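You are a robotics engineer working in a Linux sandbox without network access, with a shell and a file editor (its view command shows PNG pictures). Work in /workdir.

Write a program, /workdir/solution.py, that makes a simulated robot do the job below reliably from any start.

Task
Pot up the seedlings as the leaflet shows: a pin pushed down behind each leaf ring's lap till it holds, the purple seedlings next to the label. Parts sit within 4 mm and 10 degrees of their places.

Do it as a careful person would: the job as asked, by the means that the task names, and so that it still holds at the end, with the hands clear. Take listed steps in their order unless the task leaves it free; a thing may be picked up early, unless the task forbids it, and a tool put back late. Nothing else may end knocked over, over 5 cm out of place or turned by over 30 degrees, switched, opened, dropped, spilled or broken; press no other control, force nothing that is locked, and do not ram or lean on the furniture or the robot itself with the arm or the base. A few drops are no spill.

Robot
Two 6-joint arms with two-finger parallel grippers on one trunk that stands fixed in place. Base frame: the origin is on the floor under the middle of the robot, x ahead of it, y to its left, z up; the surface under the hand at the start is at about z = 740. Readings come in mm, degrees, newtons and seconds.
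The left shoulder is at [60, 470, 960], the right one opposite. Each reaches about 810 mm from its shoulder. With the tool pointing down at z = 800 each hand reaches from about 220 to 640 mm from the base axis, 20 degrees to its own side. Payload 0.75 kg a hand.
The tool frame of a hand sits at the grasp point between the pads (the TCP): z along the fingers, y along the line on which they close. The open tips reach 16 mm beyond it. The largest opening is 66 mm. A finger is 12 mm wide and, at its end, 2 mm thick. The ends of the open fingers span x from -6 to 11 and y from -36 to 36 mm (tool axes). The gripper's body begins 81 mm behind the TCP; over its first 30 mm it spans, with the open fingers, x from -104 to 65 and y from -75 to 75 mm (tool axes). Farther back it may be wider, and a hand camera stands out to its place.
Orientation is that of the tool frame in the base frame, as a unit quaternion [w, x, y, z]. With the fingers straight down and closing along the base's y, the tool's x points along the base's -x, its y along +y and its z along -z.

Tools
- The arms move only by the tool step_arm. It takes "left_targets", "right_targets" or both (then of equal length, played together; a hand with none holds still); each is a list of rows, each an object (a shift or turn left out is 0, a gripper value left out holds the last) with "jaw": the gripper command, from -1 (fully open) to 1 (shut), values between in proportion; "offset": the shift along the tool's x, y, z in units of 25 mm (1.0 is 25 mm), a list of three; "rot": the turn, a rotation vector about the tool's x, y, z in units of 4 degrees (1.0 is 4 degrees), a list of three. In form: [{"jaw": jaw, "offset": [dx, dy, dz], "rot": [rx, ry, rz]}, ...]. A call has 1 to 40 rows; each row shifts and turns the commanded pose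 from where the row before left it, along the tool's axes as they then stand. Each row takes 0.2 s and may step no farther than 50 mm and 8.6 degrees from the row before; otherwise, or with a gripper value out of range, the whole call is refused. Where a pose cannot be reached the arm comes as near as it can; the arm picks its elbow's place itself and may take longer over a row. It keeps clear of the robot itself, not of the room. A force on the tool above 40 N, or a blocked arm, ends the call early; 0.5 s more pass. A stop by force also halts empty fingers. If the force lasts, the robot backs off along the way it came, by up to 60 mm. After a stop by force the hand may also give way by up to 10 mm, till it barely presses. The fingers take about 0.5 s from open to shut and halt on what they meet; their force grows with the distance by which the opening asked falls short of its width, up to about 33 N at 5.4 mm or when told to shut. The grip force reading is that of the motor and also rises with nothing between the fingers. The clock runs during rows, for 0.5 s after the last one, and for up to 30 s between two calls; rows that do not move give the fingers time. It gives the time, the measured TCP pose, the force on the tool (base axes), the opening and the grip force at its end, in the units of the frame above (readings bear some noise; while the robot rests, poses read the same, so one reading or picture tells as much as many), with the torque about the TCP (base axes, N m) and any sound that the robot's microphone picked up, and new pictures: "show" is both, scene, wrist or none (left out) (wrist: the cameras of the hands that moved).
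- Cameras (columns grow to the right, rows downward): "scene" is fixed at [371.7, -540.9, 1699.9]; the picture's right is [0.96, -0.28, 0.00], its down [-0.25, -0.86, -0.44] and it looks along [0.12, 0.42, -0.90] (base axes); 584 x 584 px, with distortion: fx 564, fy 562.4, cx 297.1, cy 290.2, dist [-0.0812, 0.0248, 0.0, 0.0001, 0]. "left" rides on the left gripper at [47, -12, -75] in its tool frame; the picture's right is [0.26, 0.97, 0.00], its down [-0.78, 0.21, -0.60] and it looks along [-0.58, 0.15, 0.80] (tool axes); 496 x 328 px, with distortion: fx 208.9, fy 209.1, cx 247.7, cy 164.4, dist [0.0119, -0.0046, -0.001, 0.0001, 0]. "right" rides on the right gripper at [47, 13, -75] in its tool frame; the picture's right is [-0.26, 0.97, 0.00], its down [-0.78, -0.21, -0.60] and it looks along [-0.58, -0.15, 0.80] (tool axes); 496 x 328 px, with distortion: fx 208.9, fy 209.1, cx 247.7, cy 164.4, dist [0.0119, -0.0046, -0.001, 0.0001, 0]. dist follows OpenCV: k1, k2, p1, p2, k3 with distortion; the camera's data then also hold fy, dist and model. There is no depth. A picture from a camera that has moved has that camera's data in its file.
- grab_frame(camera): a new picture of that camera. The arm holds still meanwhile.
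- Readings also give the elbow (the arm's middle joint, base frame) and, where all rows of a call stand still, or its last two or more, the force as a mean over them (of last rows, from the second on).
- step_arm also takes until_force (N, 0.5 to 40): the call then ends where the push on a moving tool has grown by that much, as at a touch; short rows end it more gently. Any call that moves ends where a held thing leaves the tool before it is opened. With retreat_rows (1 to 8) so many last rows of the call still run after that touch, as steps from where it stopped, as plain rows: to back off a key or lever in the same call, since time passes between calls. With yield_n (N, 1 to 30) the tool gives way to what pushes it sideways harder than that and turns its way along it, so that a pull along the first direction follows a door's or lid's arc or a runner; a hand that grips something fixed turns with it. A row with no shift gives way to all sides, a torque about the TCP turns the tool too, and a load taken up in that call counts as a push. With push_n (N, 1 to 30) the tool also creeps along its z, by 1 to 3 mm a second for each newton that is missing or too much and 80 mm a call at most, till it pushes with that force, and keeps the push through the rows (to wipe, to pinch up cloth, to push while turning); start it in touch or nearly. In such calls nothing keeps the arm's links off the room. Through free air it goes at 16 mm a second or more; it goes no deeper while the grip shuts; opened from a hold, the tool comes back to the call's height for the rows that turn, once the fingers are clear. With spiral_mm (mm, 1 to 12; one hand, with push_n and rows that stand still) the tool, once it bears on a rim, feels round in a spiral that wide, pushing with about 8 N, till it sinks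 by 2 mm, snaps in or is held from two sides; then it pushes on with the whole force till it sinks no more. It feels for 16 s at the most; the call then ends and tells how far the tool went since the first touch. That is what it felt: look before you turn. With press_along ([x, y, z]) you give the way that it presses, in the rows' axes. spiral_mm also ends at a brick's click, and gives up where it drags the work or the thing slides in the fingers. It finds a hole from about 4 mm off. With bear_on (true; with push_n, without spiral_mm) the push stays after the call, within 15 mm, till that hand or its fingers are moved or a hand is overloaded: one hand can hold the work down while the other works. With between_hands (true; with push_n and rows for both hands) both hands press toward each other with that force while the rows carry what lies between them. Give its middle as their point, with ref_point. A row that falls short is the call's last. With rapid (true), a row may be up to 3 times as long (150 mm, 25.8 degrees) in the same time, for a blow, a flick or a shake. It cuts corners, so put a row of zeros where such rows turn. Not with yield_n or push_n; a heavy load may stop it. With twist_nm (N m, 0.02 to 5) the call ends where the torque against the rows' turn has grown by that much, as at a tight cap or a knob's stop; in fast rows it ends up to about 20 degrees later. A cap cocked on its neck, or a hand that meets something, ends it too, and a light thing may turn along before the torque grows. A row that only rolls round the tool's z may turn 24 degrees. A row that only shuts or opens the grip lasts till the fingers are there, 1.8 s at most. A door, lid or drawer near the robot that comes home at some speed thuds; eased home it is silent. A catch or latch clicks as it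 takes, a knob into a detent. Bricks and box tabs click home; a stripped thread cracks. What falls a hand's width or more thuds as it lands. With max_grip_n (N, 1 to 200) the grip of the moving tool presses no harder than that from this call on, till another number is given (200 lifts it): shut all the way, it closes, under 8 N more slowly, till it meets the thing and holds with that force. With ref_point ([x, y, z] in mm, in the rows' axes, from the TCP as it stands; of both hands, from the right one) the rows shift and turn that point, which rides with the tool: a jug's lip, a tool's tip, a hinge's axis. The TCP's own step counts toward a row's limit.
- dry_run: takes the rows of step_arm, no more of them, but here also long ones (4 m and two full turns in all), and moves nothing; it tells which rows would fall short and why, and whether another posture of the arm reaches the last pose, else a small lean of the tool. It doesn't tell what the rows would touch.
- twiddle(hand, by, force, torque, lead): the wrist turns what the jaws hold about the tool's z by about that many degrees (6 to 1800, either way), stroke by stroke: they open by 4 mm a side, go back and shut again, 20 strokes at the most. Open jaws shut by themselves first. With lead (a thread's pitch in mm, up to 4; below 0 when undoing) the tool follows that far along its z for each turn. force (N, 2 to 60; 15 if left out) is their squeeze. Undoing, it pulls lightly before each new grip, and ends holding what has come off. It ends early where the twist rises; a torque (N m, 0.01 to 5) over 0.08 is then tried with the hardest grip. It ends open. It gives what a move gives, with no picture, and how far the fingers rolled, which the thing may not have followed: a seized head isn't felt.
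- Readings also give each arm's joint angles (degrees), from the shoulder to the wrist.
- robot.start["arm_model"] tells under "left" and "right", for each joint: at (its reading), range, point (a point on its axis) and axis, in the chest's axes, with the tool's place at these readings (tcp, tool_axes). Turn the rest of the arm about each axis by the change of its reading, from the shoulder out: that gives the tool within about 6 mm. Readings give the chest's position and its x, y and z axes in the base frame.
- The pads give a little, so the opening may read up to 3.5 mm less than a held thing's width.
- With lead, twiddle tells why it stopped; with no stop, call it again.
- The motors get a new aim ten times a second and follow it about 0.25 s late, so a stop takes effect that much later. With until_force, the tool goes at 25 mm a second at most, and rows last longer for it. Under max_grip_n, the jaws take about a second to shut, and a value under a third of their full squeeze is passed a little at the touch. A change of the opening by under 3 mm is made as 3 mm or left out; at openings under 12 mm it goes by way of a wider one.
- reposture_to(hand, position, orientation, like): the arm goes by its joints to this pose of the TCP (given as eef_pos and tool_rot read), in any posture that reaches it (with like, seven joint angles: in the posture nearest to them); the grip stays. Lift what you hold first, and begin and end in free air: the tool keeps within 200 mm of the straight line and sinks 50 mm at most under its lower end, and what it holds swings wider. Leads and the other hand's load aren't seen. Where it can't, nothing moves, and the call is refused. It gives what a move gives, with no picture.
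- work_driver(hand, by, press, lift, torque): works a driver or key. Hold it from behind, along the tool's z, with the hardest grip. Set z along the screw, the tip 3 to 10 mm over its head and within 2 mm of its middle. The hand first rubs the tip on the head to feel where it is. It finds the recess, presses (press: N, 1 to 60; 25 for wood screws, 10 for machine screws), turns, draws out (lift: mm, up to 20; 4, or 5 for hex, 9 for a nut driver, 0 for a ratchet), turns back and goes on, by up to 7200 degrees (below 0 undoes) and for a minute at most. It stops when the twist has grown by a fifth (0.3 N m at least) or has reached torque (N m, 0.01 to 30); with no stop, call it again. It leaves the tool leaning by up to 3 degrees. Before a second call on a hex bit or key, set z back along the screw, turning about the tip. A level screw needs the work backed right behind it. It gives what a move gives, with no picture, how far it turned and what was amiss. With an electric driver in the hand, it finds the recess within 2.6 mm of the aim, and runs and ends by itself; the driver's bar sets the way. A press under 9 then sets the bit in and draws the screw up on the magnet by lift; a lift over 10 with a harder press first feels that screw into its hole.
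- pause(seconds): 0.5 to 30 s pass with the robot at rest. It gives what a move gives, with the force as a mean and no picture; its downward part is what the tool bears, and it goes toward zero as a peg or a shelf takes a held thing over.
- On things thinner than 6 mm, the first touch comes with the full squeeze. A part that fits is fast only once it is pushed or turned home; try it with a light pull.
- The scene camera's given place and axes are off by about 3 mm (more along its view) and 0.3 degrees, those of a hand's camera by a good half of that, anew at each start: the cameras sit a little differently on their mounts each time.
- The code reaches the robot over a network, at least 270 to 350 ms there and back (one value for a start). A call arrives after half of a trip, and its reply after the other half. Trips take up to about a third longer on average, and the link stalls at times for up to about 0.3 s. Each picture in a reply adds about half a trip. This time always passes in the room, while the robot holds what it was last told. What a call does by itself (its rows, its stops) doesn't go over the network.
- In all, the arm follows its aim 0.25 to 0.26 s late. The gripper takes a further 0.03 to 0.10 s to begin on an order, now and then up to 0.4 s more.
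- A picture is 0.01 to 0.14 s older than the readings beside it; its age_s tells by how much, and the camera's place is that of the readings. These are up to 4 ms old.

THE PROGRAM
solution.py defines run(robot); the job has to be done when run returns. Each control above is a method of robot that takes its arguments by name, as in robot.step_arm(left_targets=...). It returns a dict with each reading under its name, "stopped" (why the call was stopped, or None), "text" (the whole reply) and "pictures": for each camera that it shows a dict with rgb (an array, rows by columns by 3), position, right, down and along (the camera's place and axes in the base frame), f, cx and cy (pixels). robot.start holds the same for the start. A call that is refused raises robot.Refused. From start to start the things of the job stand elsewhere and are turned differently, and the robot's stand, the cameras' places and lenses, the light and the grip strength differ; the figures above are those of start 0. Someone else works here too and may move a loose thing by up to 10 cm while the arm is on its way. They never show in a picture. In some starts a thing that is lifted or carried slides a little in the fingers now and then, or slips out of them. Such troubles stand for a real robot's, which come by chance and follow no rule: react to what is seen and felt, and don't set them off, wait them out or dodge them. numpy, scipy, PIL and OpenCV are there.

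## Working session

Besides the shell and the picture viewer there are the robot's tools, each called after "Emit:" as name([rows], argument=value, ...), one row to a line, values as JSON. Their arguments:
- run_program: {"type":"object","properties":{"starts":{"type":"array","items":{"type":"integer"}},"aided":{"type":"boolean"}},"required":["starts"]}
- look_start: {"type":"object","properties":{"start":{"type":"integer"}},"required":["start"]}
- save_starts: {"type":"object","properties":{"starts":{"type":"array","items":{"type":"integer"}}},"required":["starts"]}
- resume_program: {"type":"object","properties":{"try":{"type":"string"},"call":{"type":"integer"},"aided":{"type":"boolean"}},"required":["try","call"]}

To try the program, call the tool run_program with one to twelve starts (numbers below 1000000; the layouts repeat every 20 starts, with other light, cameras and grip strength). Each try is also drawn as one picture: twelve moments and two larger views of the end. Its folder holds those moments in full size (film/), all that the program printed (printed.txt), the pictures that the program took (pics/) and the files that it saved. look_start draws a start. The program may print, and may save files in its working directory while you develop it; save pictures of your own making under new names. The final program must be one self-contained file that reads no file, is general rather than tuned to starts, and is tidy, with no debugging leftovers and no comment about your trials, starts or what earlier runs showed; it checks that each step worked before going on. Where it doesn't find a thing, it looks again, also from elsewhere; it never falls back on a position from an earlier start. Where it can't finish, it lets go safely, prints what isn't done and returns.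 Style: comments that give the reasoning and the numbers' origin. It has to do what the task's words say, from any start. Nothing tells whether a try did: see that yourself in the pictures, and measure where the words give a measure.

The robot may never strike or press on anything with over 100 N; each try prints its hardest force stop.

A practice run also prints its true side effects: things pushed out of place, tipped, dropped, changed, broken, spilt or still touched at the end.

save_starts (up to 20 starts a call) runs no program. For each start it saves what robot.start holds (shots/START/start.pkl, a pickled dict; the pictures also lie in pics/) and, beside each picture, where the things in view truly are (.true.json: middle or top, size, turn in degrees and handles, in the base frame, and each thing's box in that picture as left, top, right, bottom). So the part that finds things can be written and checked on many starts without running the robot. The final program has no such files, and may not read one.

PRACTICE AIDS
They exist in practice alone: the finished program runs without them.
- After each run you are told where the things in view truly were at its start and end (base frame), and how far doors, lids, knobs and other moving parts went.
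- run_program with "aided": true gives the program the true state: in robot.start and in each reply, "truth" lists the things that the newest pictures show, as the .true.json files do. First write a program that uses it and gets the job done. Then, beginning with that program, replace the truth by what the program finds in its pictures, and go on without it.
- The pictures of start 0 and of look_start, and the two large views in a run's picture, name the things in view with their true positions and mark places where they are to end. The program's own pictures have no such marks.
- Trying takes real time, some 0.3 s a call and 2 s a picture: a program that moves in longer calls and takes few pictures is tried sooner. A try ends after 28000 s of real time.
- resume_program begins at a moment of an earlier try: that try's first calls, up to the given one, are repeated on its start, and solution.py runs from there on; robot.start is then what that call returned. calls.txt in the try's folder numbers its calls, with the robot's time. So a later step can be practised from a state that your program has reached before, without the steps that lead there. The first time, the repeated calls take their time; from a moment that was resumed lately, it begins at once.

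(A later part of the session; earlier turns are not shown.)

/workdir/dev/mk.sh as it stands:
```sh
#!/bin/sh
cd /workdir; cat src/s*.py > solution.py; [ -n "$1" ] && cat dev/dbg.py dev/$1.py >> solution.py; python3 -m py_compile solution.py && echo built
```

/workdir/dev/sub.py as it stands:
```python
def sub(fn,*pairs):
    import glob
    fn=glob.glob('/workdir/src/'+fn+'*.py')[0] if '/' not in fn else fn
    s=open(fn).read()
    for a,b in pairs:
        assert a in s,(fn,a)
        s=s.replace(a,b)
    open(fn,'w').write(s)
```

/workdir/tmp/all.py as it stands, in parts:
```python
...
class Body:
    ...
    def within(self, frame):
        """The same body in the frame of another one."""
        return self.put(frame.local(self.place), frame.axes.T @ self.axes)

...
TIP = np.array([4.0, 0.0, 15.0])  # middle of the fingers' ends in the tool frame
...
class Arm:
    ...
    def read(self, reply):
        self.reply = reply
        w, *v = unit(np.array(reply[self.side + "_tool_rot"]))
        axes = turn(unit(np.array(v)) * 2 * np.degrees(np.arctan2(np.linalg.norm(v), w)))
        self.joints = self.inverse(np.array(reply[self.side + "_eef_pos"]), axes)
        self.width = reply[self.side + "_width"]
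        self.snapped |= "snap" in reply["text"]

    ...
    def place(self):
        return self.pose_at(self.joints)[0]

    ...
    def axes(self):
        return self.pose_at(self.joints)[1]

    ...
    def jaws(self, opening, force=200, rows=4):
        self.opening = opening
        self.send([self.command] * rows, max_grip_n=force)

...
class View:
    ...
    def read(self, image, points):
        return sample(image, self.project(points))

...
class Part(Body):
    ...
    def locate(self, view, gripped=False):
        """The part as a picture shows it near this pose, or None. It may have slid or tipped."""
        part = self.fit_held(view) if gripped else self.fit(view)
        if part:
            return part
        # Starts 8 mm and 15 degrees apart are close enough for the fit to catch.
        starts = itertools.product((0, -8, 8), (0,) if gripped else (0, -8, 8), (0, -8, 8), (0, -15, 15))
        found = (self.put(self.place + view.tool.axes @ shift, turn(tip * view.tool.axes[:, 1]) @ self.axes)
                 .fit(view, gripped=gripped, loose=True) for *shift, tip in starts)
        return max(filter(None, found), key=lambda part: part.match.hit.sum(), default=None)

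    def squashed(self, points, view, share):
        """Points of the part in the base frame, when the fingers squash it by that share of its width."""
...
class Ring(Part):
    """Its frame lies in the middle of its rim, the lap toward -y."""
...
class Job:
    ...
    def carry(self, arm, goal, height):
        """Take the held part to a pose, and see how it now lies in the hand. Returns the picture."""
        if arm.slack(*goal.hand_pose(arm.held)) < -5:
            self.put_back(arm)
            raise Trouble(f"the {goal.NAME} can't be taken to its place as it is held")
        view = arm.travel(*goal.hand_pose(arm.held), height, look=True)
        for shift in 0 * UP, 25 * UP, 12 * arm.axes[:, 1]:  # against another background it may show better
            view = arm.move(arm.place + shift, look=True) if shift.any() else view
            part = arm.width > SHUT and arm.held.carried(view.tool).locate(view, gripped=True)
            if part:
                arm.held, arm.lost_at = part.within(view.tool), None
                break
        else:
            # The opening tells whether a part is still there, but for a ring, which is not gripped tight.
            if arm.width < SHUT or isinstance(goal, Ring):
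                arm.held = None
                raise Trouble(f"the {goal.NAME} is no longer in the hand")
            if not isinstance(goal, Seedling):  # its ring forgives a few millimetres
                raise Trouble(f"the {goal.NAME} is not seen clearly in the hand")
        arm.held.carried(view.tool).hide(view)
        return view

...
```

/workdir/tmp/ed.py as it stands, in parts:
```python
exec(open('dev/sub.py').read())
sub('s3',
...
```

```bash
cd /workdir && python3 - <<'E'
exec(open('dev/sub.py').read())
sub('s5',('''        return max(filter(None, found), key=lambda part: part.match.hit.sum(), default=None)

    def squashed''','''        found = (part for part in found if part and (not gripped or part.lies_in(view.tool)))
        return max(found, key=lambda part: part.match.hit.sum(), default=None)

    def lies_in(self, hand):
        """Whether it is where the pads can hold it: midway between them, along them, and short of their ends."""
        held = self.within(hand)
        return abs(held.place[1]) < 4 and abs(held.axes[1, 2]) < 0.15 and held.place[2] < TIP[2]

    def squashed'''))
sub('s9',('''                arm.held, arm.lost_at = part.within(view.tool), None
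''','''                arm.held, arm.lost_at = part.within(view.tool), part.place
'''),
('''        arm.held = None
        arm.jaws(part.OPENING, rows=3)
''','''        arm.held = arm.lost_at = None
        if isinstance(part, Ring):  # freed all at once, the squashed leaf would jump aside
            arm.jaws(2 * Ring.RADIUS + 0.5, Ring.GRIP[1], rows=3)
        arm.jaws(part.OPENING, rows=3)
'''))
E
grep -n "lost_at" src/*.py; grep -h "^carry " runs/03[789]*/dbg.txt runs/04[01]*/dbg.txt | sed 's/array//g' | awk -F'[][]' '{split($2,a,","); if (a[2]>2.5||a[2]<-2.5||a[3]>12||a[1]>8||a[1]<-1) print}' | cut -c1-120 | head -40
```

```text
src/s2_arm.py:46:        self.lost_at = None  # where a part may have been left behind
src/s2_arm.py:151:                self.lost_at = self.place
src/s9_steps.py:22:        first = board if arm.lost_at is None else arm.lost_at
src/s9_steps.py:26:            if parts and spot is not arm.lost_at:
src/s9_steps.py:56:        arm.opening, arm.lost_at = part.OPENING, part.place
src/s9_steps.py:63:                self.forget(arm.lost_at)
src/s9_steps.py:81:        self.forget(arm.lost_at)
src/s9_steps.py:93:                arm.held, arm.lost_at = part.within(view.tool), part.place
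src/s9_steps.py:127:        arm.held = arm.lost_at = None
src/s9_steps.py:159:        arm.lost_at = goal.place
src/s9_steps.py:253:            arm.lost_at = place.place
carry (([10.6,  0. , -1.9]), ([-7.4, -5. , -0.6]), 'sh 0.84', 'w', 34.8)
carry (([10.5,  0. , -1.6]), ([0.1, 0.1, 0.7]), 'sh 0.95', 'w', 34.8)
carry (([14.6,  0.1, -1.4]), ([-8.6, -5.6, -0.5]), 'sh 0.96', 'w', 34.8)
carry (([14.5,  0.1, -1.2]), ([-0.4, -0.3,  0.2]), 'sh 0.93', 'w', 34.8)
carry (([17.2,  0.2, -0.4]), ([-7.1, -4.1,  0.5]), 'sh 0.92', 'w', 34.8)
carry (([11.3,  1.2,  8.1]), ([19.2, -6.9,  0.1]), 'sh 0.70', 'w', 33.2)
carry (([11.3,  0.4, 15.1]), ([ 5.3, -4.9,  1.5]), 'sh 0.92', 'w', 35.2)
carry (([-0.6,  8.4, 32.5]), ([ 0.6, -0.3, -1.1]), 'sh 0.88', 'w', 34.5)
carry (([ 1.8, 13.7, 65.3]), ([ 1.1, -0.1, -0.4]), 'sh 0.91', 'w', 34.5)
carry (([ 4.1, 16.8, 76.2]), ([ 1., -0.,  0.]), 'sh 0.93', 'w', 34.5)
carry (([ 4.5,  3.1, 23.5]), ([11.7,  3.8, -2.3]), 'sh 1.00', 'w', 33.2)
carry (([17.7,  7.6, 42.3]), ([10.8,  4. , -0.5]), 'sh 1.00', 'w', 33.2)
carry (([24.4, 12.4, 53.2]), ([0.7, 0.5, 0.1]), 'sh 0.95', 'w', 33.2)
```

```bash
cd /workdir && rm -rf runs/04[2-4]*/pics runs/041_start2[56]/pics && dev/mk.sh e20; df -h /workdir | tail -1
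```

```text
built
/dev/vda        252G  2.8G   79G   4% /
```

Emit:
run_program(starts=[28,29,30,31,32,34,35,37,38,39], aided=true)

```text
start 28: the program ran to its end; ended at 1442 s after 516 calls; force stops 0; side effects: none; picture: runs/045_start28/film.png
truly, at the start (base frame, mm): black potting tray middle [530.0, -12.0, 757.0], turned -101.0 degrees; rolled leaf ring middle [361.0, 370.0, 765.0], turned -77.0 degrees; green plug seedling middle [399.0, -222.0, 789.0], turned -95.0 degrees; rolled leaf ring middle [359.0, 294.0, 765.0], turned -132.0 degrees; green plug seedling middle [506.0, -313.0, 789.0], turned -95.0 degrees; rolled leaf ring middle [445.0, 366.0, 765.0], turned -32.0 degrees; green plug seedling middle [384.0, -382.0, 789.0], turned -95.0 degrees; rolled leaf ring middle [442.0, 290.0, 765.0], turned -87.0 degrees; purple plug seedling middle [522.0, -254.0, 789.0], turned -95.0 degrees; rolled leaf ring middle [527.0, 366.0, 765.0], turned -112.0 degrees; purple plug seedling middle [392.0, -302.0, 789.0], turned -95.0 degrees; rolled leaf ring middle [525.0, 286.0, 765.0], turned -57.0 degrees; purple plug seedling middle [499.0, -393.0, 789.0], turned -95.0 degrees; yellow row label middle [599.0, -301.0, 789.0], turned -95.0 degrees; palm rib pin middle [359.0, 215.0, 768.0], turned 178.0 degrees; palm rib pin middle [403.0, 214.0, 768.0], turned 178.0 degrees
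truly, at the end (base frame, mm): black potting tray middle [433.0, 69.0, 757.0], turned -179.0 degrees; rolled leaf ring middle [501.0, 118.0, 771.0], turned 180.0 degrees; green plug seedling middle [503.0, 116.0, 795.0], turned -178.0 degrees; rolled leaf ring middle [431.0, 117.0, 771.0], turned 178.0 degrees; green plug seedling middle [362.0, 111.0, 795.0], turned -176.0 degrees; rolled leaf ring middle [503.0, 49.0, 771.0], turned 176.0 degrees; green plug seedling middle [433.0, 115.0, 795.0], turned -178.0 degrees; rolled leaf ring middle [363.0, 45.0, 771.0], turned -180.0 degrees; purple plug seedling middle [364.0, 43.0, 795.0], turned -179.0 degrees; rolled leaf ring middle [362.0, 114.0, 771.0], turned -179.0 degrees; purple plug seedling middle [504.0, 48.0, 795.0], turned -179.0 degrees; rolled leaf ring middle [434.0, 48.0, 771.0], turned -179.0 degrees; purple plug seedling middle [433.0, 47.0, 795.0], turned 179.0 degrees; yellow row label middle [434.0, -4.0, 795.0], turned 1.0 degrees; palm rib pin middle [433.0, 66.0, 786.0], turned -140.0 degrees; palm rib pin middle [505.0, 68.0, 786.0], turned -149.0 degrees
All six seedlings are potted up, and the label is in.

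start 29: the program ran to its end; ended at 1470 s after 570 calls; force stops 0; side effects: none; picture: runs/045_start29/film.png
truly, at the start (base frame, mm): black potting tray middle [477.0, 103.0, 757.0], turned -100.0 degrees; rolled leaf ring middle [320.0, 481.0, 765.0], turned -74.0 degrees; green plug seedling middle [345.0, -115.0, 789.0], turned -90.0 degrees; rolled leaf ring middle [322.0, 405.0, 765.0], turned -129.0 degrees; green plug seedling middle [460.0, -195.0, 789.0], turned -90.0 degrees; rolled leaf ring middle [404.0, 481.0, 765.0], turned -29.0 degrees; green plug seedling middle [345.0, -275.0, 789.0], turned -90.0 degrees; rolled leaf ring middle [405.0, 405.0, 765.0], turned -84.0 degrees; purple plug seedling middle [460.0, -115.0, 789.0], turned -90.0 degrees; rolled leaf ring middle [486.0, 486.0, 765.0], turned -109.0 degrees; purple plug seedling middle [345.0, -195.0, 789.0], turned -90.0 degrees; rolled leaf ring middle [488.0, 406.0, 765.0], turned -54.0 degrees; purple plug seedling middle [460.0, -275.0, 789.0], turned -90.0 degrees; yellow row label middle [551.0, -175.0, 789.0], turned -90.0 degrees; palm rib pin middle [327.0, 326.0, 768.0], turned -179.0 degrees; palm rib pin middle [371.0, 327.0, 768.0], turned -179.0 degrees
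truly, at the end (base frame, mm): black potting tray middle [384.0, 108.0, 757.0], turned -179.0 degrees; rolled leaf ring middle [452.0, 156.0, 771.0], turned 178.0 degrees; green plug seedling middle [453.0, 153.0, 795.0], turned -178.0 degrees; rolled leaf ring middle [383.0, 156.0, 771.0], turned 179.0 degrees; green plug seedling middle [313.0, 151.0, 795.0], turned -179.0 degrees; rolled leaf ring middle [384.0, 86.0, 771.0], turned 180.0 degrees; green plug seedling middle [383.0, 152.0, 795.0], turned -178.0 degrees; rolled leaf ring middle [314.0, 84.0, 771.0], turned 177.0 degrees; purple plug seedling middle [384.0, 84.0, 795.0], turned -179.0 degrees; rolled leaf ring middle [314.0, 154.0, 771.0], turned 178.0 degrees; purple plug seedling middle [455.0, 84.0, 795.0], turned -180.0 degrees; rolled leaf ring middle [455.0, 87.0, 771.0], turned -176.0 degrees; purple plug seedling middle [314.0, 83.0, 795.0], turned -179.0 degrees; yellow row label middle [385.0, 34.0, 795.0], turned 1.0 degrees; palm rib pin middle [384.0, 104.0, 786.0], turned -146.0 degrees; palm rib pin middle [453.0, 174.0, 786.0], turned 173.0 degrees
seedling 4: the seedling sits 1.9 mm and 7 degrees off
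All six seedlings are potted up, and the label is in.

start 30: the program ran to its end; ended at 1635 s after 593 calls; force stops 0; side effects: none; picture: runs/045_start30/film.png
truly, at the start (base frame, mm): black potting tray middle [408.0, 19.0, 757.0], turned -91.0 degrees; rolled leaf ring middle [282.0, 391.0, 765.0], turned -81.0 degrees; green plug seedling middle [281.0, -239.0, 789.0], turned -83.0 degrees; rolled leaf ring middle [274.0, 316.0, 765.0], turned -136.0 degrees; green plug seedling middle [405.0, -304.0, 789.0], turned -83.0 degrees; rolled leaf ring middle [365.0, 380.0, 765.0], turned -36.0 degrees; green plug seedling middle [287.0, -411.0, 789.0], turned -171.0 degrees; rolled leaf ring middle [356.0, 305.0, 765.0], turned -91.0 degrees; purple plug seedling middle [395.0, -225.0, 789.0], turned -83.0 degrees; rolled leaf ring middle [447.0, 374.0, 765.0], turned -116.0 degrees; purple plug seedling middle [291.0, -319.0, 789.0], turned -83.0 degrees; rolled leaf ring middle [438.0, 294.0, 765.0], turned -61.0 degrees; purple plug seedling middle [415.0, -384.0, 789.0], turned -83.0 degrees; yellow row label middle [493.0, -273.0, 789.0], turned -83.0 degrees; parts board middle [375.0, -308.0, 754.0], turned -83.0 degrees; seed cloth middle [577.0, -500.0, 764.0], its own corners [[478.0, -481.0, 754.0], [552.0, -509.0, 741.0], [669.0, -518.0, 741.0], [569.0, -460.0, 778.0]], 14% lying open
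truly, at the end (base frame, mm): black potting tray middle [337.0, 25.0, 757.0], turned -179.0 degrees; rolled leaf ring middle [406.0, 73.0, 771.0], turned -177.0 degrees; green plug seedling middle [406.0, 71.0, 795.0], turned 180.0 degrees; rolled leaf ring middle [336.0, 72.0, 771.0], turned 180.0 degrees; green plug seedling middle [267.0, 69.0, 795.0], turned -180.0 degrees; rolled leaf ring middle [407.0, 3.0, 771.0], turned 180.0 degrees; green plug seedling middle [336.0, 70.0, 795.0], turned 179.0 degrees; rolled leaf ring middle [267.0, 2.0, 771.0], turned -179.0 degrees; purple plug seedling middle [337.0, -1.0, 795.0], turned -179.0 degrees; rolled leaf ring middle [266.0, 71.0, 771.0], turned -180.0 degrees; purple plug seedling middle [267.0, 0.0, 795.0], turned -180.0 degrees; rolled leaf ring middle [338.0, 2.0, 771.0], turned 177.0 degrees; purple plug seedling middle [407.0, -1.0, 795.0], turned -180.0 degrees; yellow row label middle [338.0, -49.0, 795.0], turned 1.0 degrees; palm rib pin middle [338.0, 21.0, 786.0], turned -137.0 degrees; palm rib pin middle [407.0, 21.0, 786.0], turned -179.0 degrees
pin 1: the pin has missed the gap behind the lap
All six seedlings are potted up, and the label is in.

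start 31: the program ran to its end; ended at 1151 s after 446 calls; force stops 0; side effects: none; picture: runs/045_start31/film.png
truly, at the start (base frame, mm): black potting tray middle [437.0, -2.0, 757.0], turned -97.0 degrees; rolled leaf ring middle [326.0, 367.0, 765.0], turned -75.0 degrees; green plug seedling middle [336.0, -233.0, 789.0], turned -80.0 degrees; rolled leaf ring middle [326.0, 291.0, 765.0], turned -130.0 degrees; green plug seedling middle [464.0, -291.0, 789.0], turned -80.0 degrees; rolled leaf ring middle [410.0, 365.0, 765.0], turned -30.0 degrees; green plug seedling middle [365.0, -391.0, 789.0], turned -80.0 degrees; rolled leaf ring middle [409.0, 289.0, 765.0], turned -85.0 degrees; purple plug seedling middle [449.0, -213.0, 789.0], turned -80.0 degrees; rolled leaf ring middle [492.0, 368.0, 765.0], turned -110.0 degrees; purple plug seedling middle [351.0, -312.0, 789.0], turned -80.0 degrees; rolled leaf ring middle [492.0, 288.0, 765.0], turned -55.0 degrees; purple plug seedling middle [478.0, -370.0, 789.0], turned -80.0 degrees; yellow row label middle [549.0, -255.0, 789.0], turned -80.0 degrees; palm rib pin middle [329.0, 212.0, 768.0], turned 180.0 degrees; palm rib pin middle [373.0, 212.0, 768.0], turned 180.0 degrees
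truly, at the end (base frame, mm): black potting tray middle [394.0, 69.0, 757.0], turned -179.0 degrees; rolled leaf ring middle [463.0, 117.0, 775.0], turned 178.0 degrees; green plug seedling middle [336.0, -233.0, 789.0], turned -80.0 degrees; rolled leaf ring middle [464.0, 46.0, 772.0], turned -159.0 degrees; green plug seedling middle [464.0, -291.0, 789.0], turned -80.0 degrees; rolled leaf ring middle [395.0, 46.0, 771.0], turned 178.0 degrees; green plug seedling middle [365.0, -391.0, 789.0], turned -80.0 degrees; rolled leaf ring middle [324.0, 44.0, 771.0], turned -157.0 degrees; purple plug seedling middle [467.0, 41.0, 795.0], turned -130.0 degrees; rolled leaf ring middle [393.0, 116.0, 771.0], turned 171.0 degrees; purple plug seedling middle [326.0, 41.0, 795.0], turned 167.0 degrees; rolled leaf ring middle [321.0, 115.0, 771.0], turned -157.0 degrees; purple plug seedling middle [396.0, 42.0, 795.0], turned -171.0 degrees; yellow row label middle [549.0, -255.0, 789.0], turned -80.0 degrees; palm rib pin middle [455.0, 92.0, 764.0], turned -123.0 degrees; palm rib pin middle [462.0, 139.0, 785.0], turned -147.0 degrees
ring 5: the ring is no longer where it was
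seedling 3: the seedling is not seen in its place
Giving up: the seedling is not seen in its place
Not done: seedling 3, seedling 4, seedling 5, seedling 6, label 1, last look 1

start 32: the program ran to its end; ended at 1721 s after 590 calls; force stops 0; side effects: none; picture: runs/045_start32/film.png
truly, at the start (base frame, mm): black potting tray middle [480.0, 97.0, 757.0], turned -74.0 degrees; rolled leaf ring middle [366.0, 470.0, 765.0], turned -74.0 degrees; green plug seedling middle [386.0, -106.0, 789.0], turned 162.0 degrees; rolled leaf ring middle [368.0, 394.0, 765.0], turned -129.0 degrees; green plug seedling middle [507.0, -204.0, 789.0], turned -94.0 degrees; rolled leaf ring middle [451.0, 469.0, 765.0], turned -29.0 degrees; green plug seedling middle [386.0, -275.0, 789.0], turned -94.0 degrees; rolled leaf ring middle [450.0, 393.0, 765.0], turned -84.0 degrees; purple plug seedling middle [513.0, -124.0, 789.0], turned -94.0 degrees; rolled leaf ring middle [532.0, 473.0, 765.0], turned -109.0 degrees; purple plug seedling middle [392.0, -196.0, 789.0], turned -94.0 degrees; rolled leaf ring middle [533.0, 392.0, 765.0], turned -54.0 degrees; purple plug seedling middle [501.0, -284.0, 789.0], turned -94.0 degrees; yellow row label middle [599.0, -191.0, 789.0], turned -94.0 degrees; parts board middle [477.0, -202.0, 754.0], turned -94.0 degrees
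truly, at the end (base frame, mm): black potting tray middle [431.0, 102.0, 757.0], turned -180.0 degrees; rolled leaf ring middle [499.0, 150.0, 771.0], turned 179.0 degrees; green plug seedling middle [500.0, 147.0, 795.0], turned -179.0 degrees; rolled leaf ring middle [431.0, 149.0, 771.0], turned -179.0 degrees; green plug seedling middle [360.0, 147.0, 795.0], turned -179.0 degrees; rolled leaf ring middle [431.0, 79.0, 771.0], turned -179.0 degrees; green plug seedling middle [432.0, 147.0, 795.0], turned -179.0 degrees; rolled leaf ring middle [360.0, 79.0, 771.0], turned -179.0 degrees; purple plug seedling middle [431.0, 77.0, 795.0], turned 179.0 degrees; rolled leaf ring middle [360.0, 150.0, 771.0], turned -180.0 degrees; purple plug seedling middle [502.0, 77.0, 795.0], turned -179.0 degrees; rolled leaf ring middle [502.0, 79.0, 771.0], turned -180.0 degrees; purple plug seedling middle [361.0, 76.0, 795.0], turned -179.0 degrees; yellow row label middle [431.0, 27.0, 795.0], turned -1.0 degrees; palm rib pin middle [430.0, 97.0, 786.0], turned -148.0 degrees; palm rib pin middle [500.0, 168.0, 786.0], turned -158.0 degrees
ring 3: the ring is no longer where it was
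ring 6: the left arm stopped: stopped in row 28 (left hand): the arm was blocked (hand on something outside); the commanded pose is now the measured one
ring 6: the left arm stopped: stopped in row 28 (left hand): the arm was blocked (hand on something outside); the commanded pose is now the measured one
ring 6: the left arm stopped: stopped in row 28 (left hand): the arm was blocked (hand on something outside); the commanded pose is now the measured one
All six seedlings are potted up, and the label is in.

start 34: the program ran to its end; ended at 1438 s after 533 calls; force stops 0; side effects: none; picture: runs/045_start34/film.png
truly, at the start (base frame, mm): black potting tray middle [512.0, 27.0, 757.0], turned -100.0 degrees; rolled leaf ring middle [399.0, 456.0, 765.0], turned -88.0 degrees; green plug seedling middle [378.0, -175.0, 789.0], turned 160.0 degrees; rolled leaf ring middle [382.0, 382.0, 765.0], turned -143.0 degrees; green plug seedling middle [510.0, -245.0, 789.0], turned -90.0 degrees; rolled leaf ring middle [481.0, 435.0, 765.0], turned -43.0 degrees; green plug seedling middle [395.0, -325.0, 789.0], turned -90.0 degrees; rolled leaf ring middle [462.0, 361.0, 765.0], turned -98.0 degrees; purple plug seedling middle [510.0, -177.0, 789.0], turned -150.0 degrees; rolled leaf ring middle [561.0, 420.0, 765.0], turned -123.0 degrees; purple plug seedling middle [394.0, -263.0, 789.0], turned 152.0 degrees; rolled leaf ring middle [543.0, 341.0, 765.0], turned -68.0 degrees; purple plug seedling middle [510.0, -325.0, 789.0], turned -90.0 degrees; yellow row label middle [601.0, -225.0, 789.0], turned -90.0 degrees; parts board middle [480.0, -245.0, 754.0], turned -90.0 degrees
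truly, at the end (base frame, mm): black potting tray middle [431.0, 108.0, 757.0], turned -179.0 degrees; rolled leaf ring middle [502.0, 87.0, 771.0], turned -179.0 degrees; green plug seedling middle [430.0, 153.0, 795.0], turned -177.0 degrees; rolled leaf ring middle [500.0, 156.0, 771.0], turned -177.0 degrees; green plug seedling middle [360.0, 151.0, 795.0], turned -178.0 degrees; rolled leaf ring middle [430.0, 156.0, 771.0], turned 180.0 degrees; green plug seedling middle [501.0, 153.0, 795.0], turned -178.0 degrees; rolled leaf ring middle [361.0, 85.0, 771.0], turned -173.0 degrees; purple plug seedling middle [502.0, 84.0, 795.0], turned -177.0 degrees; rolled leaf ring middle [360.0, 153.0, 771.0], turned -179.0 degrees; purple plug seedling middle [361.0, 82.0, 795.0], turned -178.0 degrees; rolled leaf ring middle [432.0, 84.0, 771.0], turned -179.0 degrees; purple plug seedling middle [434.0, 81.0, 795.0], turned -180.0 degrees; yellow row label middle [433.0, 33.0, 795.0], turned -1.0 degrees; palm rib pin middle [432.0, 102.0, 787.0], turned -160.0 degrees; palm rib pin middle [499.0, 174.0, 786.0], turned -169.0 degrees
All six seedlings are potted up, and the label is in.

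start 35: the program ran to its end; ended at 1473 s after 553 calls; force stops 0; side effects: none; picture: runs/045_start35/film.png
truly, at the start (base frame, mm): black potting tray middle [456.0, 43.0, 757.0], turned -99.0 degrees; rolled leaf ring middle [320.0, 427.0, 765.0], turned -75.0 degrees; green plug seedling middle [334.0, -195.0, 789.0], turned -84.0 degrees; rolled leaf ring middle [320.0, 351.0, 765.0], turned -130.0 degrees; green plug seedling middle [456.0, -263.0, 789.0], turned -84.0 degrees; rolled leaf ring middle [404.0, 425.0, 765.0], turned -30.0 degrees; green plug seedling middle [350.0, -354.0, 789.0], turned -84.0 degrees; rolled leaf ring middle [403.0, 349.0, 765.0], turned -85.0 degrees; purple plug seedling middle [448.0, -183.0, 789.0], turned -84.0 degrees; rolled leaf ring middle [486.0, 428.0, 765.0], turned -110.0 degrees; purple plug seedling middle [342.0, -274.0, 789.0], turned -84.0 degrees; rolled leaf ring middle [486.0, 347.0, 765.0], turned -55.0 degrees; purple plug seedling middle [464.0, -342.0, 789.0], turned -84.0 degrees; yellow row label middle [544.0, -234.0, 789.0], turned -84.0 degrees; parts board middle [426.0, -266.0, 754.0], turned -84.0 degrees; seed cloth middle [627.0, -450.0, 764.0], its own corners [[528.0, -431.0, 754.0], [602.0, -459.0, 741.0], [719.0, -468.0, 741.0], [619.0, -410.0, 778.0]], 14% lying open
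truly, at the end (base frame, mm): black potting tray middle [386.0, 73.0, 757.0], turned -178.0 degrees; rolled leaf ring middle [455.0, 122.0, 771.0], turned -177.0 degrees; green plug seedling middle [385.0, 118.0, 795.0], turned -177.0 degrees; rolled leaf ring middle [385.0, 122.0, 771.0], turned -176.0 degrees; green plug seedling middle [315.0, 116.0, 795.0], turned -178.0 degrees; rolled leaf ring middle [387.0, 50.0, 771.0], turned 177.0 degrees; green plug seedling middle [455.0, 120.0, 795.0], turned -177.0 degrees; rolled leaf ring middle [317.0, 48.0, 771.0], turned -179.0 degrees; purple plug seedling middle [318.0, 44.0, 795.0], turned -177.0 degrees; rolled leaf ring middle [315.0, 119.0, 771.0], turned 174.0 degrees; purple plug seedling middle [388.0, 48.0, 795.0], turned -178.0 degrees; rolled leaf ring middle [457.0, 52.0, 771.0], turned -176.0 degrees; purple plug seedling middle [458.0, 50.0, 795.0], turned -178.0 degrees; yellow row label middle [388.0, -1.0, 795.0], turned 2.0 degrees; palm rib pin middle [388.0, 68.0, 786.0], turned -142.0 degrees; palm rib pin middle [456.0, 70.0, 786.0], turned -141.0 degrees
ring 2: the ring is no longer in the hand
All six seedlings are potted up, and the label is in.

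start 37: the program ran to its end; ended at 1517 s after 569 calls; force stops 0; side effects: none; picture: runs/045_start37/film.png
truly, at the start (base frame, mm): black potting tray middle [440.0, 36.0, 757.0], turned -89.0 degrees; rolled leaf ring middle [309.0, 425.0, 765.0], turned -72.0 degrees; green plug seedling middle [346.0, -155.0, 789.0], turned -97.0 degrees; rolled leaf ring middle [314.0, 350.0, 765.0], turned -127.0 degrees; green plug seedling middle [450.0, -249.0, 789.0], turned -97.0 degrees; rolled leaf ring middle [393.0, 429.0, 765.0], turned -27.0 degrees; green plug seedling middle [326.0, -314.0, 789.0], turned -97.0 degrees; rolled leaf ring middle [396.0, 353.0, 765.0], turned -82.0 degrees; purple plug seedling middle [460.0, -170.0, 789.0], turned -97.0 degrees; rolled leaf ring middle [474.0, 437.0, 765.0], turned -107.0 degrees; purple plug seedling middle [336.0, -235.0, 789.0], turned -97.0 degrees; rolled leaf ring middle [479.0, 357.0, 765.0], turned -52.0 degrees; purple plug seedling middle [440.0, -328.0, 789.0], turned -97.0 degrees; yellow row label middle [543.0, -240.0, 789.0], turned -97.0 degrees; palm rib pin middle [321.0, 271.0, 768.0], turned -177.0 degrees; parts board middle [420.0, -245.0, 754.0], turned -97.0 degrees
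truly, at the end (base frame, mm): black potting tray middle [387.0, 72.0, 757.0], turned -178.0 degrees; rolled leaf ring middle [456.0, 121.0, 771.0], turned -179.0 degrees; green plug seedling middle [456.0, 119.0, 795.0], turned -178.0 degrees; rolled leaf ring middle [386.0, 120.0, 771.0], turned -178.0 degrees; green plug seedling middle [316.0, 115.0, 795.0], turned -178.0 degrees; rolled leaf ring middle [387.0, 50.0, 771.0], turned 179.0 degrees; green plug seedling middle [385.0, 117.0, 795.0], turned -177.0 degrees; rolled leaf ring middle [319.0, 48.0, 771.0], turned -178.0 degrees; purple plug seedling middle [458.0, 50.0, 795.0], turned -179.0 degrees; rolled leaf ring middle [316.0, 118.0, 771.0], turned -180.0 degrees; purple plug seedling middle [388.0, 48.0, 795.0], turned -177.0 degrees; rolled leaf ring middle [458.0, 53.0, 771.0], turned 179.0 degrees; purple plug seedling middle [318.0, 45.0, 795.0], turned -177.0 degrees; yellow row label middle [388.0, -2.0, 795.0], turned 2.0 degrees; palm rib pin middle [387.0, 68.0, 786.0], turned -141.0 degrees; palm rib pin middle [458.0, 71.0, 786.0], turned -146.0 degrees
pin 5: the ring sits 1.3 mm and 9 degrees off
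seedling 5: the seedling is no longer where it was
All six seedlings are potted up, and the label is in.

start 38: the program ran to its end; ended at 1392 s after 522 calls; force stops 0; side effects: none; picture: runs/045_start38/film.png
truly, at the start (base frame, mm): black potting tray middle [425.0, 86.0, 757.0], turned -109.0 degrees; rolled leaf ring middle [318.0, 469.0, 765.0], turned -67.0 degrees; green plug seedling middle [334.0, -134.0, 789.0], turned -86.0 degrees; rolled leaf ring middle [328.0, 394.0, 765.0], turned -122.0 degrees; green plug seedling middle [454.0, -206.0, 789.0], turned -86.0 degrees; rolled leaf ring middle [401.0, 479.0, 765.0], turned -22.0 degrees; green plug seedling middle [345.0, -293.0, 789.0], turned -86.0 degrees; rolled leaf ring middle [410.0, 403.0, 765.0], turned -77.0 degrees; purple plug seedling middle [449.0, -126.0, 789.0], turned -86.0 degrees; rolled leaf ring middle [494.0, 494.0, 765.0], turned -117.0 degrees; purple plug seedling middle [339.0, -214.0, 789.0], turned -86.0 degrees; rolled leaf ring middle [493.0, 414.0, 765.0], turned -47.0 degrees; purple plug seedling middle [459.0, -286.0, 789.0], turned -86.0 degrees; yellow row label middle [543.0, -180.0, 789.0], turned -86.0 degrees; palm rib pin middle [342.0, 316.0, 768.0], turned -172.0 degrees; palm rib pin middle [385.0, 322.0, 768.0], turned -172.0 degrees
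truly, at the end (base frame, mm): black potting tray middle [381.0, 71.0, 757.0], turned -179.0 degrees; rolled leaf ring middle [451.0, 119.0, 771.0], turned 180.0 degrees; green plug seedling middle [451.0, 118.0, 795.0], turned -179.0 degrees; rolled leaf ring middle [381.0, 119.0, 771.0], turned -175.0 degrees; green plug seedling middle [310.0, 115.0, 795.0], turned -180.0 degrees; rolled leaf ring middle [382.0, 49.0, 771.0], turned 177.0 degrees; green plug seedling middle [380.0, 117.0, 795.0], turned -178.0 degrees; rolled leaf ring middle [311.0, 47.0, 771.0], turned -178.0 degrees; purple plug seedling middle [383.0, 46.0, 795.0], turned -179.0 degrees; rolled leaf ring middle [310.0, 117.0, 771.0], turned -179.0 degrees; purple plug seedling middle [449.0, 49.0, 795.0], turned -180.0 degrees; rolled leaf ring middle [451.0, 51.0, 771.0], turned -179.0 degrees; purple plug seedling middle [312.0, 46.0, 795.0], turned -179.0 degrees; yellow row label middle [383.0, -4.0, 795.0], turned 1.0 degrees; palm rib pin middle [383.0, 67.0, 787.0], turned -142.0 degrees; palm rib pin middle [450.0, 69.0, 786.0], turned -133.0 degrees
All six seedlings are potted up, and the label is in.

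start 39: the program ran to its end; ended at 1493 s after 551 calls; force stops 0; side effects: none; picture: runs/045_start39/film.png
truly, at the start (base frame, mm): black potting tray middle [455.0, 57.0, 757.0], turned -96.0 degrees; rolled leaf ring middle [310.0, 404.0, 765.0], turned -75.0 degrees; green plug seedling middle [332.0, -169.0, 789.0], turned 108.0 degrees; rolled leaf ring middle [307.0, 335.0, 765.0], turned 91.0 degrees; green plug seedling middle [459.0, -248.0, 789.0], turned -90.0 degrees; rolled leaf ring middle [394.0, 403.0, 765.0], turned -30.0 degrees; green plug seedling middle [345.0, -329.0, 789.0], turned -90.0 degrees; rolled leaf ring middle [393.0, 327.0, 765.0], turned -85.0 degrees; purple plug seedling middle [459.0, -168.0, 789.0], turned -90.0 degrees; rolled leaf ring middle [476.0, 406.0, 765.0], turned -110.0 degrees; purple plug seedling middle [344.0, -249.0, 789.0], turned -90.0 degrees; rolled leaf ring middle [476.0, 325.0, 765.0], turned -55.0 degrees; purple plug seedling middle [460.0, -328.0, 789.0], turned -90.0 degrees; yellow row label middle [550.0, -228.0, 789.0], turned -90.0 degrees; palm rib pin middle [313.0, 249.0, 768.0], turned -180.0 degrees; palm rib pin middle [357.0, 249.0, 768.0], turned -180.0 degrees
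truly, at the end (base frame, mm): black potting tray middle [382.0, 66.0, 757.0], turned -179.0 degrees; rolled leaf ring middle [451.0, 116.0, 771.0], turned -178.0 degrees; green plug seedling middle [452.0, 113.0, 795.0], turned -178.0 degrees; rolled leaf ring middle [383.0, 113.0, 771.0], turned 179.0 degrees; green plug seedling middle [312.0, 110.0, 795.0], turned -178.0 degrees; rolled leaf ring middle [312.0, 112.0, 771.0], turned -180.0 degrees; green plug seedling middle [385.0, 110.0, 795.0], turned -176.0 degrees; rolled leaf ring middle [313.0, 43.0, 771.0], turned -179.0 degrees; purple plug seedling middle [453.0, 40.0, 795.0], turned -175.0 degrees; rolled leaf ring middle [453.0, 44.0, 771.0], turned 178.0 degrees; purple plug seedling middle [384.0, 41.0, 795.0], turned -179.0 degrees; rolled leaf ring middle [382.0, 43.0, 771.0], turned -176.0 degrees; purple plug seedling middle [313.0, 41.0, 795.0], turned -180.0 degrees; yellow row label middle [387.0, -9.0, 795.0], turned 1.0 degrees; palm rib pin middle [381.0, 61.0, 786.0], turned -137.0 degrees; palm rib pin middle [454.0, 63.0, 786.0], turned -141.0 degrees
All six seedlings are potted up, and the label is in.
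```

```bash
cd /workdir && sed 's/array//g; s/np\.//g' runs/045_start31/dbg.txt | sed -n '/## seedling 1/,$p' | cut -c1-190 | tail -42; grep "^check" runs/045_start31/dbg.txt | sed 's/array//g' | cut -c1-150 | tail -8; tail -16 runs/045_start31/moves.txt | cut -c1-170
```

```text
  view 98 _follow/carry/hover t=988
carry (([3.5, 0.2, 8.3]), ([0.4, 0.5, 0.2]), 'sh 0.76', 'w', 25.2)
track_tray (0.6, ([ 378.7,   63.4, -180.4]))
  view 99 _follow/carry/hover t=990
carry (([3.5, 0.3, 8.2]), ([-0.1,  0.2,  0.7]), 'sh 0.74', 'w', 25.2)
track_tray (0.1, ([ 378.8,   63.4, -180.4]))
 trim [ 0.08 -0.1   0.95] -> [ 0.08 -0.1   0.95] 0.0s
 trim [-2.    1.59  0.41] -> [-0.1  -0.34 -0.42] 6.8s
  view 100 _follow/let_go/seat_seedling t=1008
check ('seedling', 1, (([  0.7,  25.2, 794.9]), 0.6, 0.3), 'true', ([379.0, 45.0, 795.0], -179.0, 0), 'tray', [([378.0, 70.0, 757.0], -180.0)])
## seedling 2 t=1008
  view 101 _follow/look_at/find t=1017
  view 102 _follow/look_at/find t=1020
find ('seedling', 'purple', (([ 455.1, -212.1,  784.6]), -81.7, 0.0), 4)
relay_place (([267.2, -51.3, 780. ]), 179.6, 0.0)
  view 103 _follow/take/relay t=1025
  view 104 _follow/take/relay t=1027
 trim [-0.82 -0.03 -0.89] -> [-0.82 -0.03 -0.89] 0.0s
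take ('seedling', 'at', (([ 449.8, -215.1,  787.6]), -80.6, 0.0), 'true', ([450.0, -212.0, 789.0], -80.0, 1), 'lean 0', 'w', 25.5)
  view 105 _follow/carry/relay t=1046
carry (([ 4.1, -0.5,  6.6]), ([ 0.5, -0.5, -0.3]), 'sh 0.75', 'w', 25.5)
 trim [0.47 1.05 2.69] -> [0.16 0.26 1.99] 3.4s
  view 106 _follow/let_go/relay/seat_seedling t=1059
  view 107 _follow/take/seat_seedling t=1077
  view 108 _follow/take/seat_seedling t=1080
 trim [ 0.64 -0.02 -0.8 ] -> [ 0.64 -0.02 -0.8 ] 0.0s
take ('seedling', 'at', (([263.7, -56.8, 780.5]), 179.7, 0.0), 'true', ([266.0, -52.0, 781.0], -180.0, 1), 'lean 0', 'w', 25.2)
  view 109 _follow/carry/hover t=1093
carry (([3.4, 0.5, 8.1]), ([-0.5, -1.1,  0.1]), 'sh 0.71', 'w', 26.2)
track_tray (2.2, ([ 377.6,   62.6, -180.1]))
  view 110 _follow/carry/hover t=1096
carry (([3.5, 0.3, 7.7]), ([0.2, 0.1, 0.3]), 'sh 0.77', 'w', 26.2)
track_tray (0.6, ([ 377.4,   62.7, -179.9]))
 trim [-0.9   0.32 -1.13] -> [-0.46 -0.84  0.86] 10.3s
 trim [-1.76 -0.48 -0.57] -> [0.09 0.13 3.48] 6.9s
  view 111 _follow/let_go/seat_seedling t=1123
  view 112 _follow/look_at/check t=1134
track_tray (None, ([ 377.4,   62.7, -179.9]))
  view 113 _follow/look_at/check t=1140
track_tray (None, ([ 377.4,   62.7, -179.9]))
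check TROUBLE the seedling is not seen in its place
FAILED seedling 2 the seedling is not seen in its place
check ('ring', 1, (([  0.3,  24.4, 788.3]), 0.9, 0.7), 'true', ([379.0, 48.0, 771.0], -179.0, 0), 'tray', [([378.0, 70.0, 757.0], -180.0)])
check ('ring', 2, (([-69.1,  25.6, 788.5]), 6.8, 0.7), 'true', ([448.0, 48.0, 771.0], -173.0, 0), 'tray', [([378.0, 70.0, 757.0], -180.0)])
check ('ring', 3, (([ 71.7, -44.5, 787.7]), 2.2, 0.8), 'true', ([307.0, 116.0, 771.0], -178.0, 0), 'tray', [([378.0, 70.0, 757.0], -180.0)])
check ('ring', 4, (([  2. , -44.2, 788.2]), -1.8, 0.7), 'true', ([377.0, 117.0, 771.0], 178.0, 0), 'tray', [([378.0, 70.0, 757.0], -180.0)])
check ('ring', 5, (([-69.6, -44.8, 788.6]), -2.9, 0.8), 'true', ([449.0, 118.0, 771.0], 178.0, 0), 'tray', [([378.0, 70.0, 757.0], -180.0)])
check ('seedling', 0, (([ 69.4,  25.2, 795.3]), 0.5, 0.4), 'true', ([310.0, 45.0, 795.0], -179.0, 0), 'tray', [([378.0, 70.0, 757.0], -180.0)])
check ('seedling', 1, (([  0.7,  25.2, 794.9]), 0.6, 0.3), 'true', ([379.0, 45.0, 795.0], -179.0, 0), 'tray', [([378.0, 70.0, 757.0], -180.0)])
check TROUBLE the seedling is not seen in its place
t=1099 l want [ 0.    0.    0.   -0.11  0.19  0.  ] short [-0.   -0.09  0.17 -0.11  0.11 -0.17] mid [ 0.05 -1.6  -0.02  0.13 -0.33  0.  ]
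t=1101 l want [ 0.    0.    0.   -0.11  0.26  0.  ] short [ 0.01  0.07  0.31  0.13 -0.23  0.11] mid [ 0.05 -1.6   0.06  0.17 -0.38  0.  ]
t=1103 l want [ 0.    0.35  0.    0.14 -0.05  0.  ] short [ 0.03  0.05 -0.01 -0.11  0.48  0.09] mid [ 0.05 -1.59  0.06  0.14 -0.28  0.  ]
t=1105 l want [ 0.    0.    0.   -0.05  0.5   0.  ] short [-0.04 -0.01 -0.43  0.    0.14 -0.04] mid [ 0.05 -1.59 -0.05  0.14 -0.25  0.  ]
t=1106 l want [ 0.    0.    0.   -0.08 -0.38  0.  ] short [ 0.03 -0.03  0.03 -0.1  -0.15 -0.05] mid [ 0.05 -1.59 -0.05  0.12 -0.28  0.  ]
t=1108 l want [ 0.   -0.2   0.   -0.04  0.    0.  ] short [-0.02 -0.07 -0.04 -0.16  0.01 -0.09] mid [ 0.05 -1.61 -0.05  0.12 -0.28  0.  ]
t=1112 l want [ 0.    1.94  2.21 -0.01 -4.15  0.03] short [ 0.   -0.17  0.45 -0.17 -0.17  0.11] mid [ 0.05 -1.61 -0.05  0.12 -0.28  0.  ]
t=1114 l want [ 0.    0.    0.   -0.39  0.19  0.  ] short [-0.02  0.01 -0.04  0.08  0.25 -0.05] mid [ 0.05 -1.61 -0.05  0.14 -0.22  0.  ]
t=1116 l want [0.   0.   0.   0.03 0.2  0.  ] short [ 0.02  0.12  0.21 -0.07 -0.47  0.02] mid [ 0.05 -1.61  0.01  0.14 -0.33  0.  ]
t=1117 l want [ 0.    0.27  0.   -0.02 -0.33  0.  ] short [ 0.02  0.16 -0.01 -0.16  0.12  0.07] mid [ 0.05 -1.56  0.01  0.14 -0.3   0.  ]
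t=1119 l want [ 0.    0.15  0.   -0.11  0.12  0.  ] short [-0.   -0.68  0.65  0.05 -0.27 -0.04] mid [ 0.05 -1.74  0.2   0.15 -0.35  0.  ]
t=1123 l want [ 0.   -2.83 -7.41  0.   10.23 -0.04] short [ 0.03  0.09  0.55 -0.18 -0.08 -0.19] mid [ 0.05 -1.71  0.36  0.15 -0.38  0.  ]
t=1134 l want [  2.28  -7.28  13.92  -2.62 -11.34 170.3 ] short [ 0.07  0.14 -0.2  -0.09 -0.15  0.09] mid [ 0.1  -1.62  0.23  0.09 -0.47  0.07]
t=1140 l want [ -2.76  -3.12   5.85   5.26  -2.97 -63.75] short [ 0.02  0.22 -0.33 -0.11 -0.14 -0.14] mid [ 0.11 -1.5   0.05  0.03 -0.55 -0.01]
t=1149 l want [ 49.4  -62.75  69.96  -2.78  -3.18  31.7 ] short [ 0.31  0.38 -0.31 -0.04  0.35  0.41] mid [ 0.29 -1.28 -0.12  0.01 -0.36  0.22]
t=1151 r want [-0.22  0.43 -0.31 -0.16  0.3  -0.05] short [ 0.24  0.32 -0.39 -0.04  0.15 -0.09] mid [-0.33 -0.94 -0.96 -0.15  0.39 -0.19]
```

```bash
cd /workdir && sed 's/array//g; s/np\.//g' runs/045_start32/dbg.txt | sed -n '/## ring 5/,/## pin 0/p' | cut -c1-190; grep "check ('ring', 4" runs/045_start32/dbg.txt | head -1 | cut -c1-100
```

```text
## ring 5 t=380
  view 47 _follow/look_at/find t=384
  view 48 _follow/look_at/find t=387
  view 49 _follow/look_at/find t=390
  view 50 _follow/look_at/find t=394
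  view 51 _follow/look_at/find t=398
  view 52 _follow/look_at/find t=402
  view 53 _follow/look_at/find t=405
  view 54 _follow/look_at/find t=410
  view 55 _follow/look_at/find t=415
  view 56 _follow/look_at/find t=420
  view 57 _follow/look_at/find t=426
  view 58 _follow/look_at/find t=432
  view 59 _follow/look_at/find t=438
  view 60 _follow/look_at/find t=445
  view 61 _follow/look_at/find t=452
  view 62 _follow/look_at/find t=459
 STOP left stopped in row 28 (left hand): the arm was blocked (hand on something outside); the comman [469.2  685.42 938.23] 66.0 0.0
find TROUBLE the left arm stopped: stopped in row 28 (left hand): the arm was blocked (hand on something outside); the commanded pose is now the measured one
FAILED ring 5 the left arm stopped: stopped in row 28 (left hand): the arm was blocked (hand on something outside); the commanded pose is now the measured one
## ring 5 t=466
  view 63 _follow/look_at/find t=473
  view 64 _follow/look_at/find t=476
  view 65 _follow/look_at/find t=479
  view 66 _follow/look_at/find t=482
  view 67 _follow/look_at/find t=486
  view 68 _follow/look_at/find t=490
  view 69 _follow/look_at/find t=494
  view 70 _follow/look_at/find t=498
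  view 71 _follow/look_at/find t=504
  view 72 _follow/look_at/find t=509
  view 73 _follow/look_at/find t=514
  view 74 _follow/look_at/find t=520
  view 75 _follow/look_at/find t=527
  view 76 _follow/look_at/find t=534
  view 77 _follow/look_at/find t=541
  view 78 _follow/look_at/find t=548
 STOP left stopped in row 28 (left hand): the arm was blocked (hand on something outside); the comman [472.63 684.83 937.96] 66.0 0.0
find TROUBLE the left arm stopped: stopped in row 28 (left hand): the arm was blocked (hand on something outside); the commanded pose is now the measured one
FAILED ring 5 the left arm stopped: stopped in row 28 (left hand): the arm was blocked (hand on something outside); the commanded pose is now the measured one
## ring 5 t=554
  view 79 _follow/look_at/find t=562
  view 80 _follow/look_at/find t=564
  view 81 _follow/look_at/find t=568
  view 82 _follow/look_at/find t=571
  view 83 _follow/look_at/find t=574
  view 84 _follow/look_at/find t=579
  view 85 _follow/look_at/find t=582
  view 86 _follow/look_at/find t=587
  view 87 _follow/look_at/find t=592
  view 88 _follow/look_at/find t=597
  view 89 _follow/look_at/find t=603
  view 90 _follow/look_at/find t=609
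  view 91 _follow/look_at/find t=616
  view 92 _follow/look_at/find t=622
  view 93 _follow/look_at/find t=629
  view 94 _follow/look_at/find t=636
 STOP left stopped in row 28 (left hand): the arm was blocked (hand on something outside); the comman [469.12 684.93 937.62] 66.0 0.1
find TROUBLE the left arm stopped: stopped in row 28 (left hand): the arm was blocked (hand on something outside); the commanded pose is now the measured one
FAILED ring 5 the left arm stopped: stopped in row 28 (left hand): the arm was blocked (hand on something outside); the commanded pose is now the measured one
## ring 5 t=643
  view 95 _follow/look_at/find t=650
  view 96 _follow/look_at/find t=653
  view 97 _follow/look_at/find t=656
  view 98 _follow/look_at/find t=659
  view 99 _follow/look_at/find t=663
find ('ring', None, (([363. , 478. , 783.5]), 0.0, 1.2), 1)
  view 100 _follow/take/seat_ring t=671
  view 101 _follow/take/seat_ring t=677
 trim [-0.85 -1.09  0.32] -> [ 0.45 -0.56  0.57] 1.8s
 STOP left stopped in row 5 (left hand): the held thing left the tool; the commanded pose is now the  [366.58 480.49 781.68] 34.7 1.3
take ('ring', 'at', (([363.4, 477.4, 782. ]), -72.9, 0.0), 'true', ([367.0, 470.0, 765.0], -74.0, 0), 'lean 0', 'w', 34.7)
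  view 102 _follow/carry/hover t=697
carry (([ 3.7,  0.2, -1.1]), ([ 0.4,  0.3, -0.6]), 'sh 0.93', 'w', 34.7)
track_tray (0.4, ([ 435.7,  111.8, -178.5]))
  view 103 _follow/carry/hover t=700
carry (([ 3.6,  0.1, -1. ]), ([ 0.1,  0.4, -0.4]), 'sh 0.95', 'w', 34.7)
track_tray (0.3, ([ 435.9,  111.9, -178.5]))
 trim [1.26 0.16 3.18] -> [-0.11  0.16  0.87] 3.3s
 trim [-0.11  0.16 -6.13] -> [ 0.34  0.03 -0.92] 2.1s
  view 104 _follow/let_go/seat_ring t=712
check ('ring', 5, (([-70.2, -44.3, 788.9]), -2.6, 0.8), 'true', ([502.0, 149.0, 771.0], 177.0, 0), 'tray', [([431.0, 102.0, 757.0], -180.0)])
CHECKPOINT ring t=712.5
## pin 0 t=712
check ('ring', 4, (array([ -0.2, -45.3, 789.1]), -0.1, 0.7), 'true', ([431.0, 150.0, 771.0], 180.0, 
```

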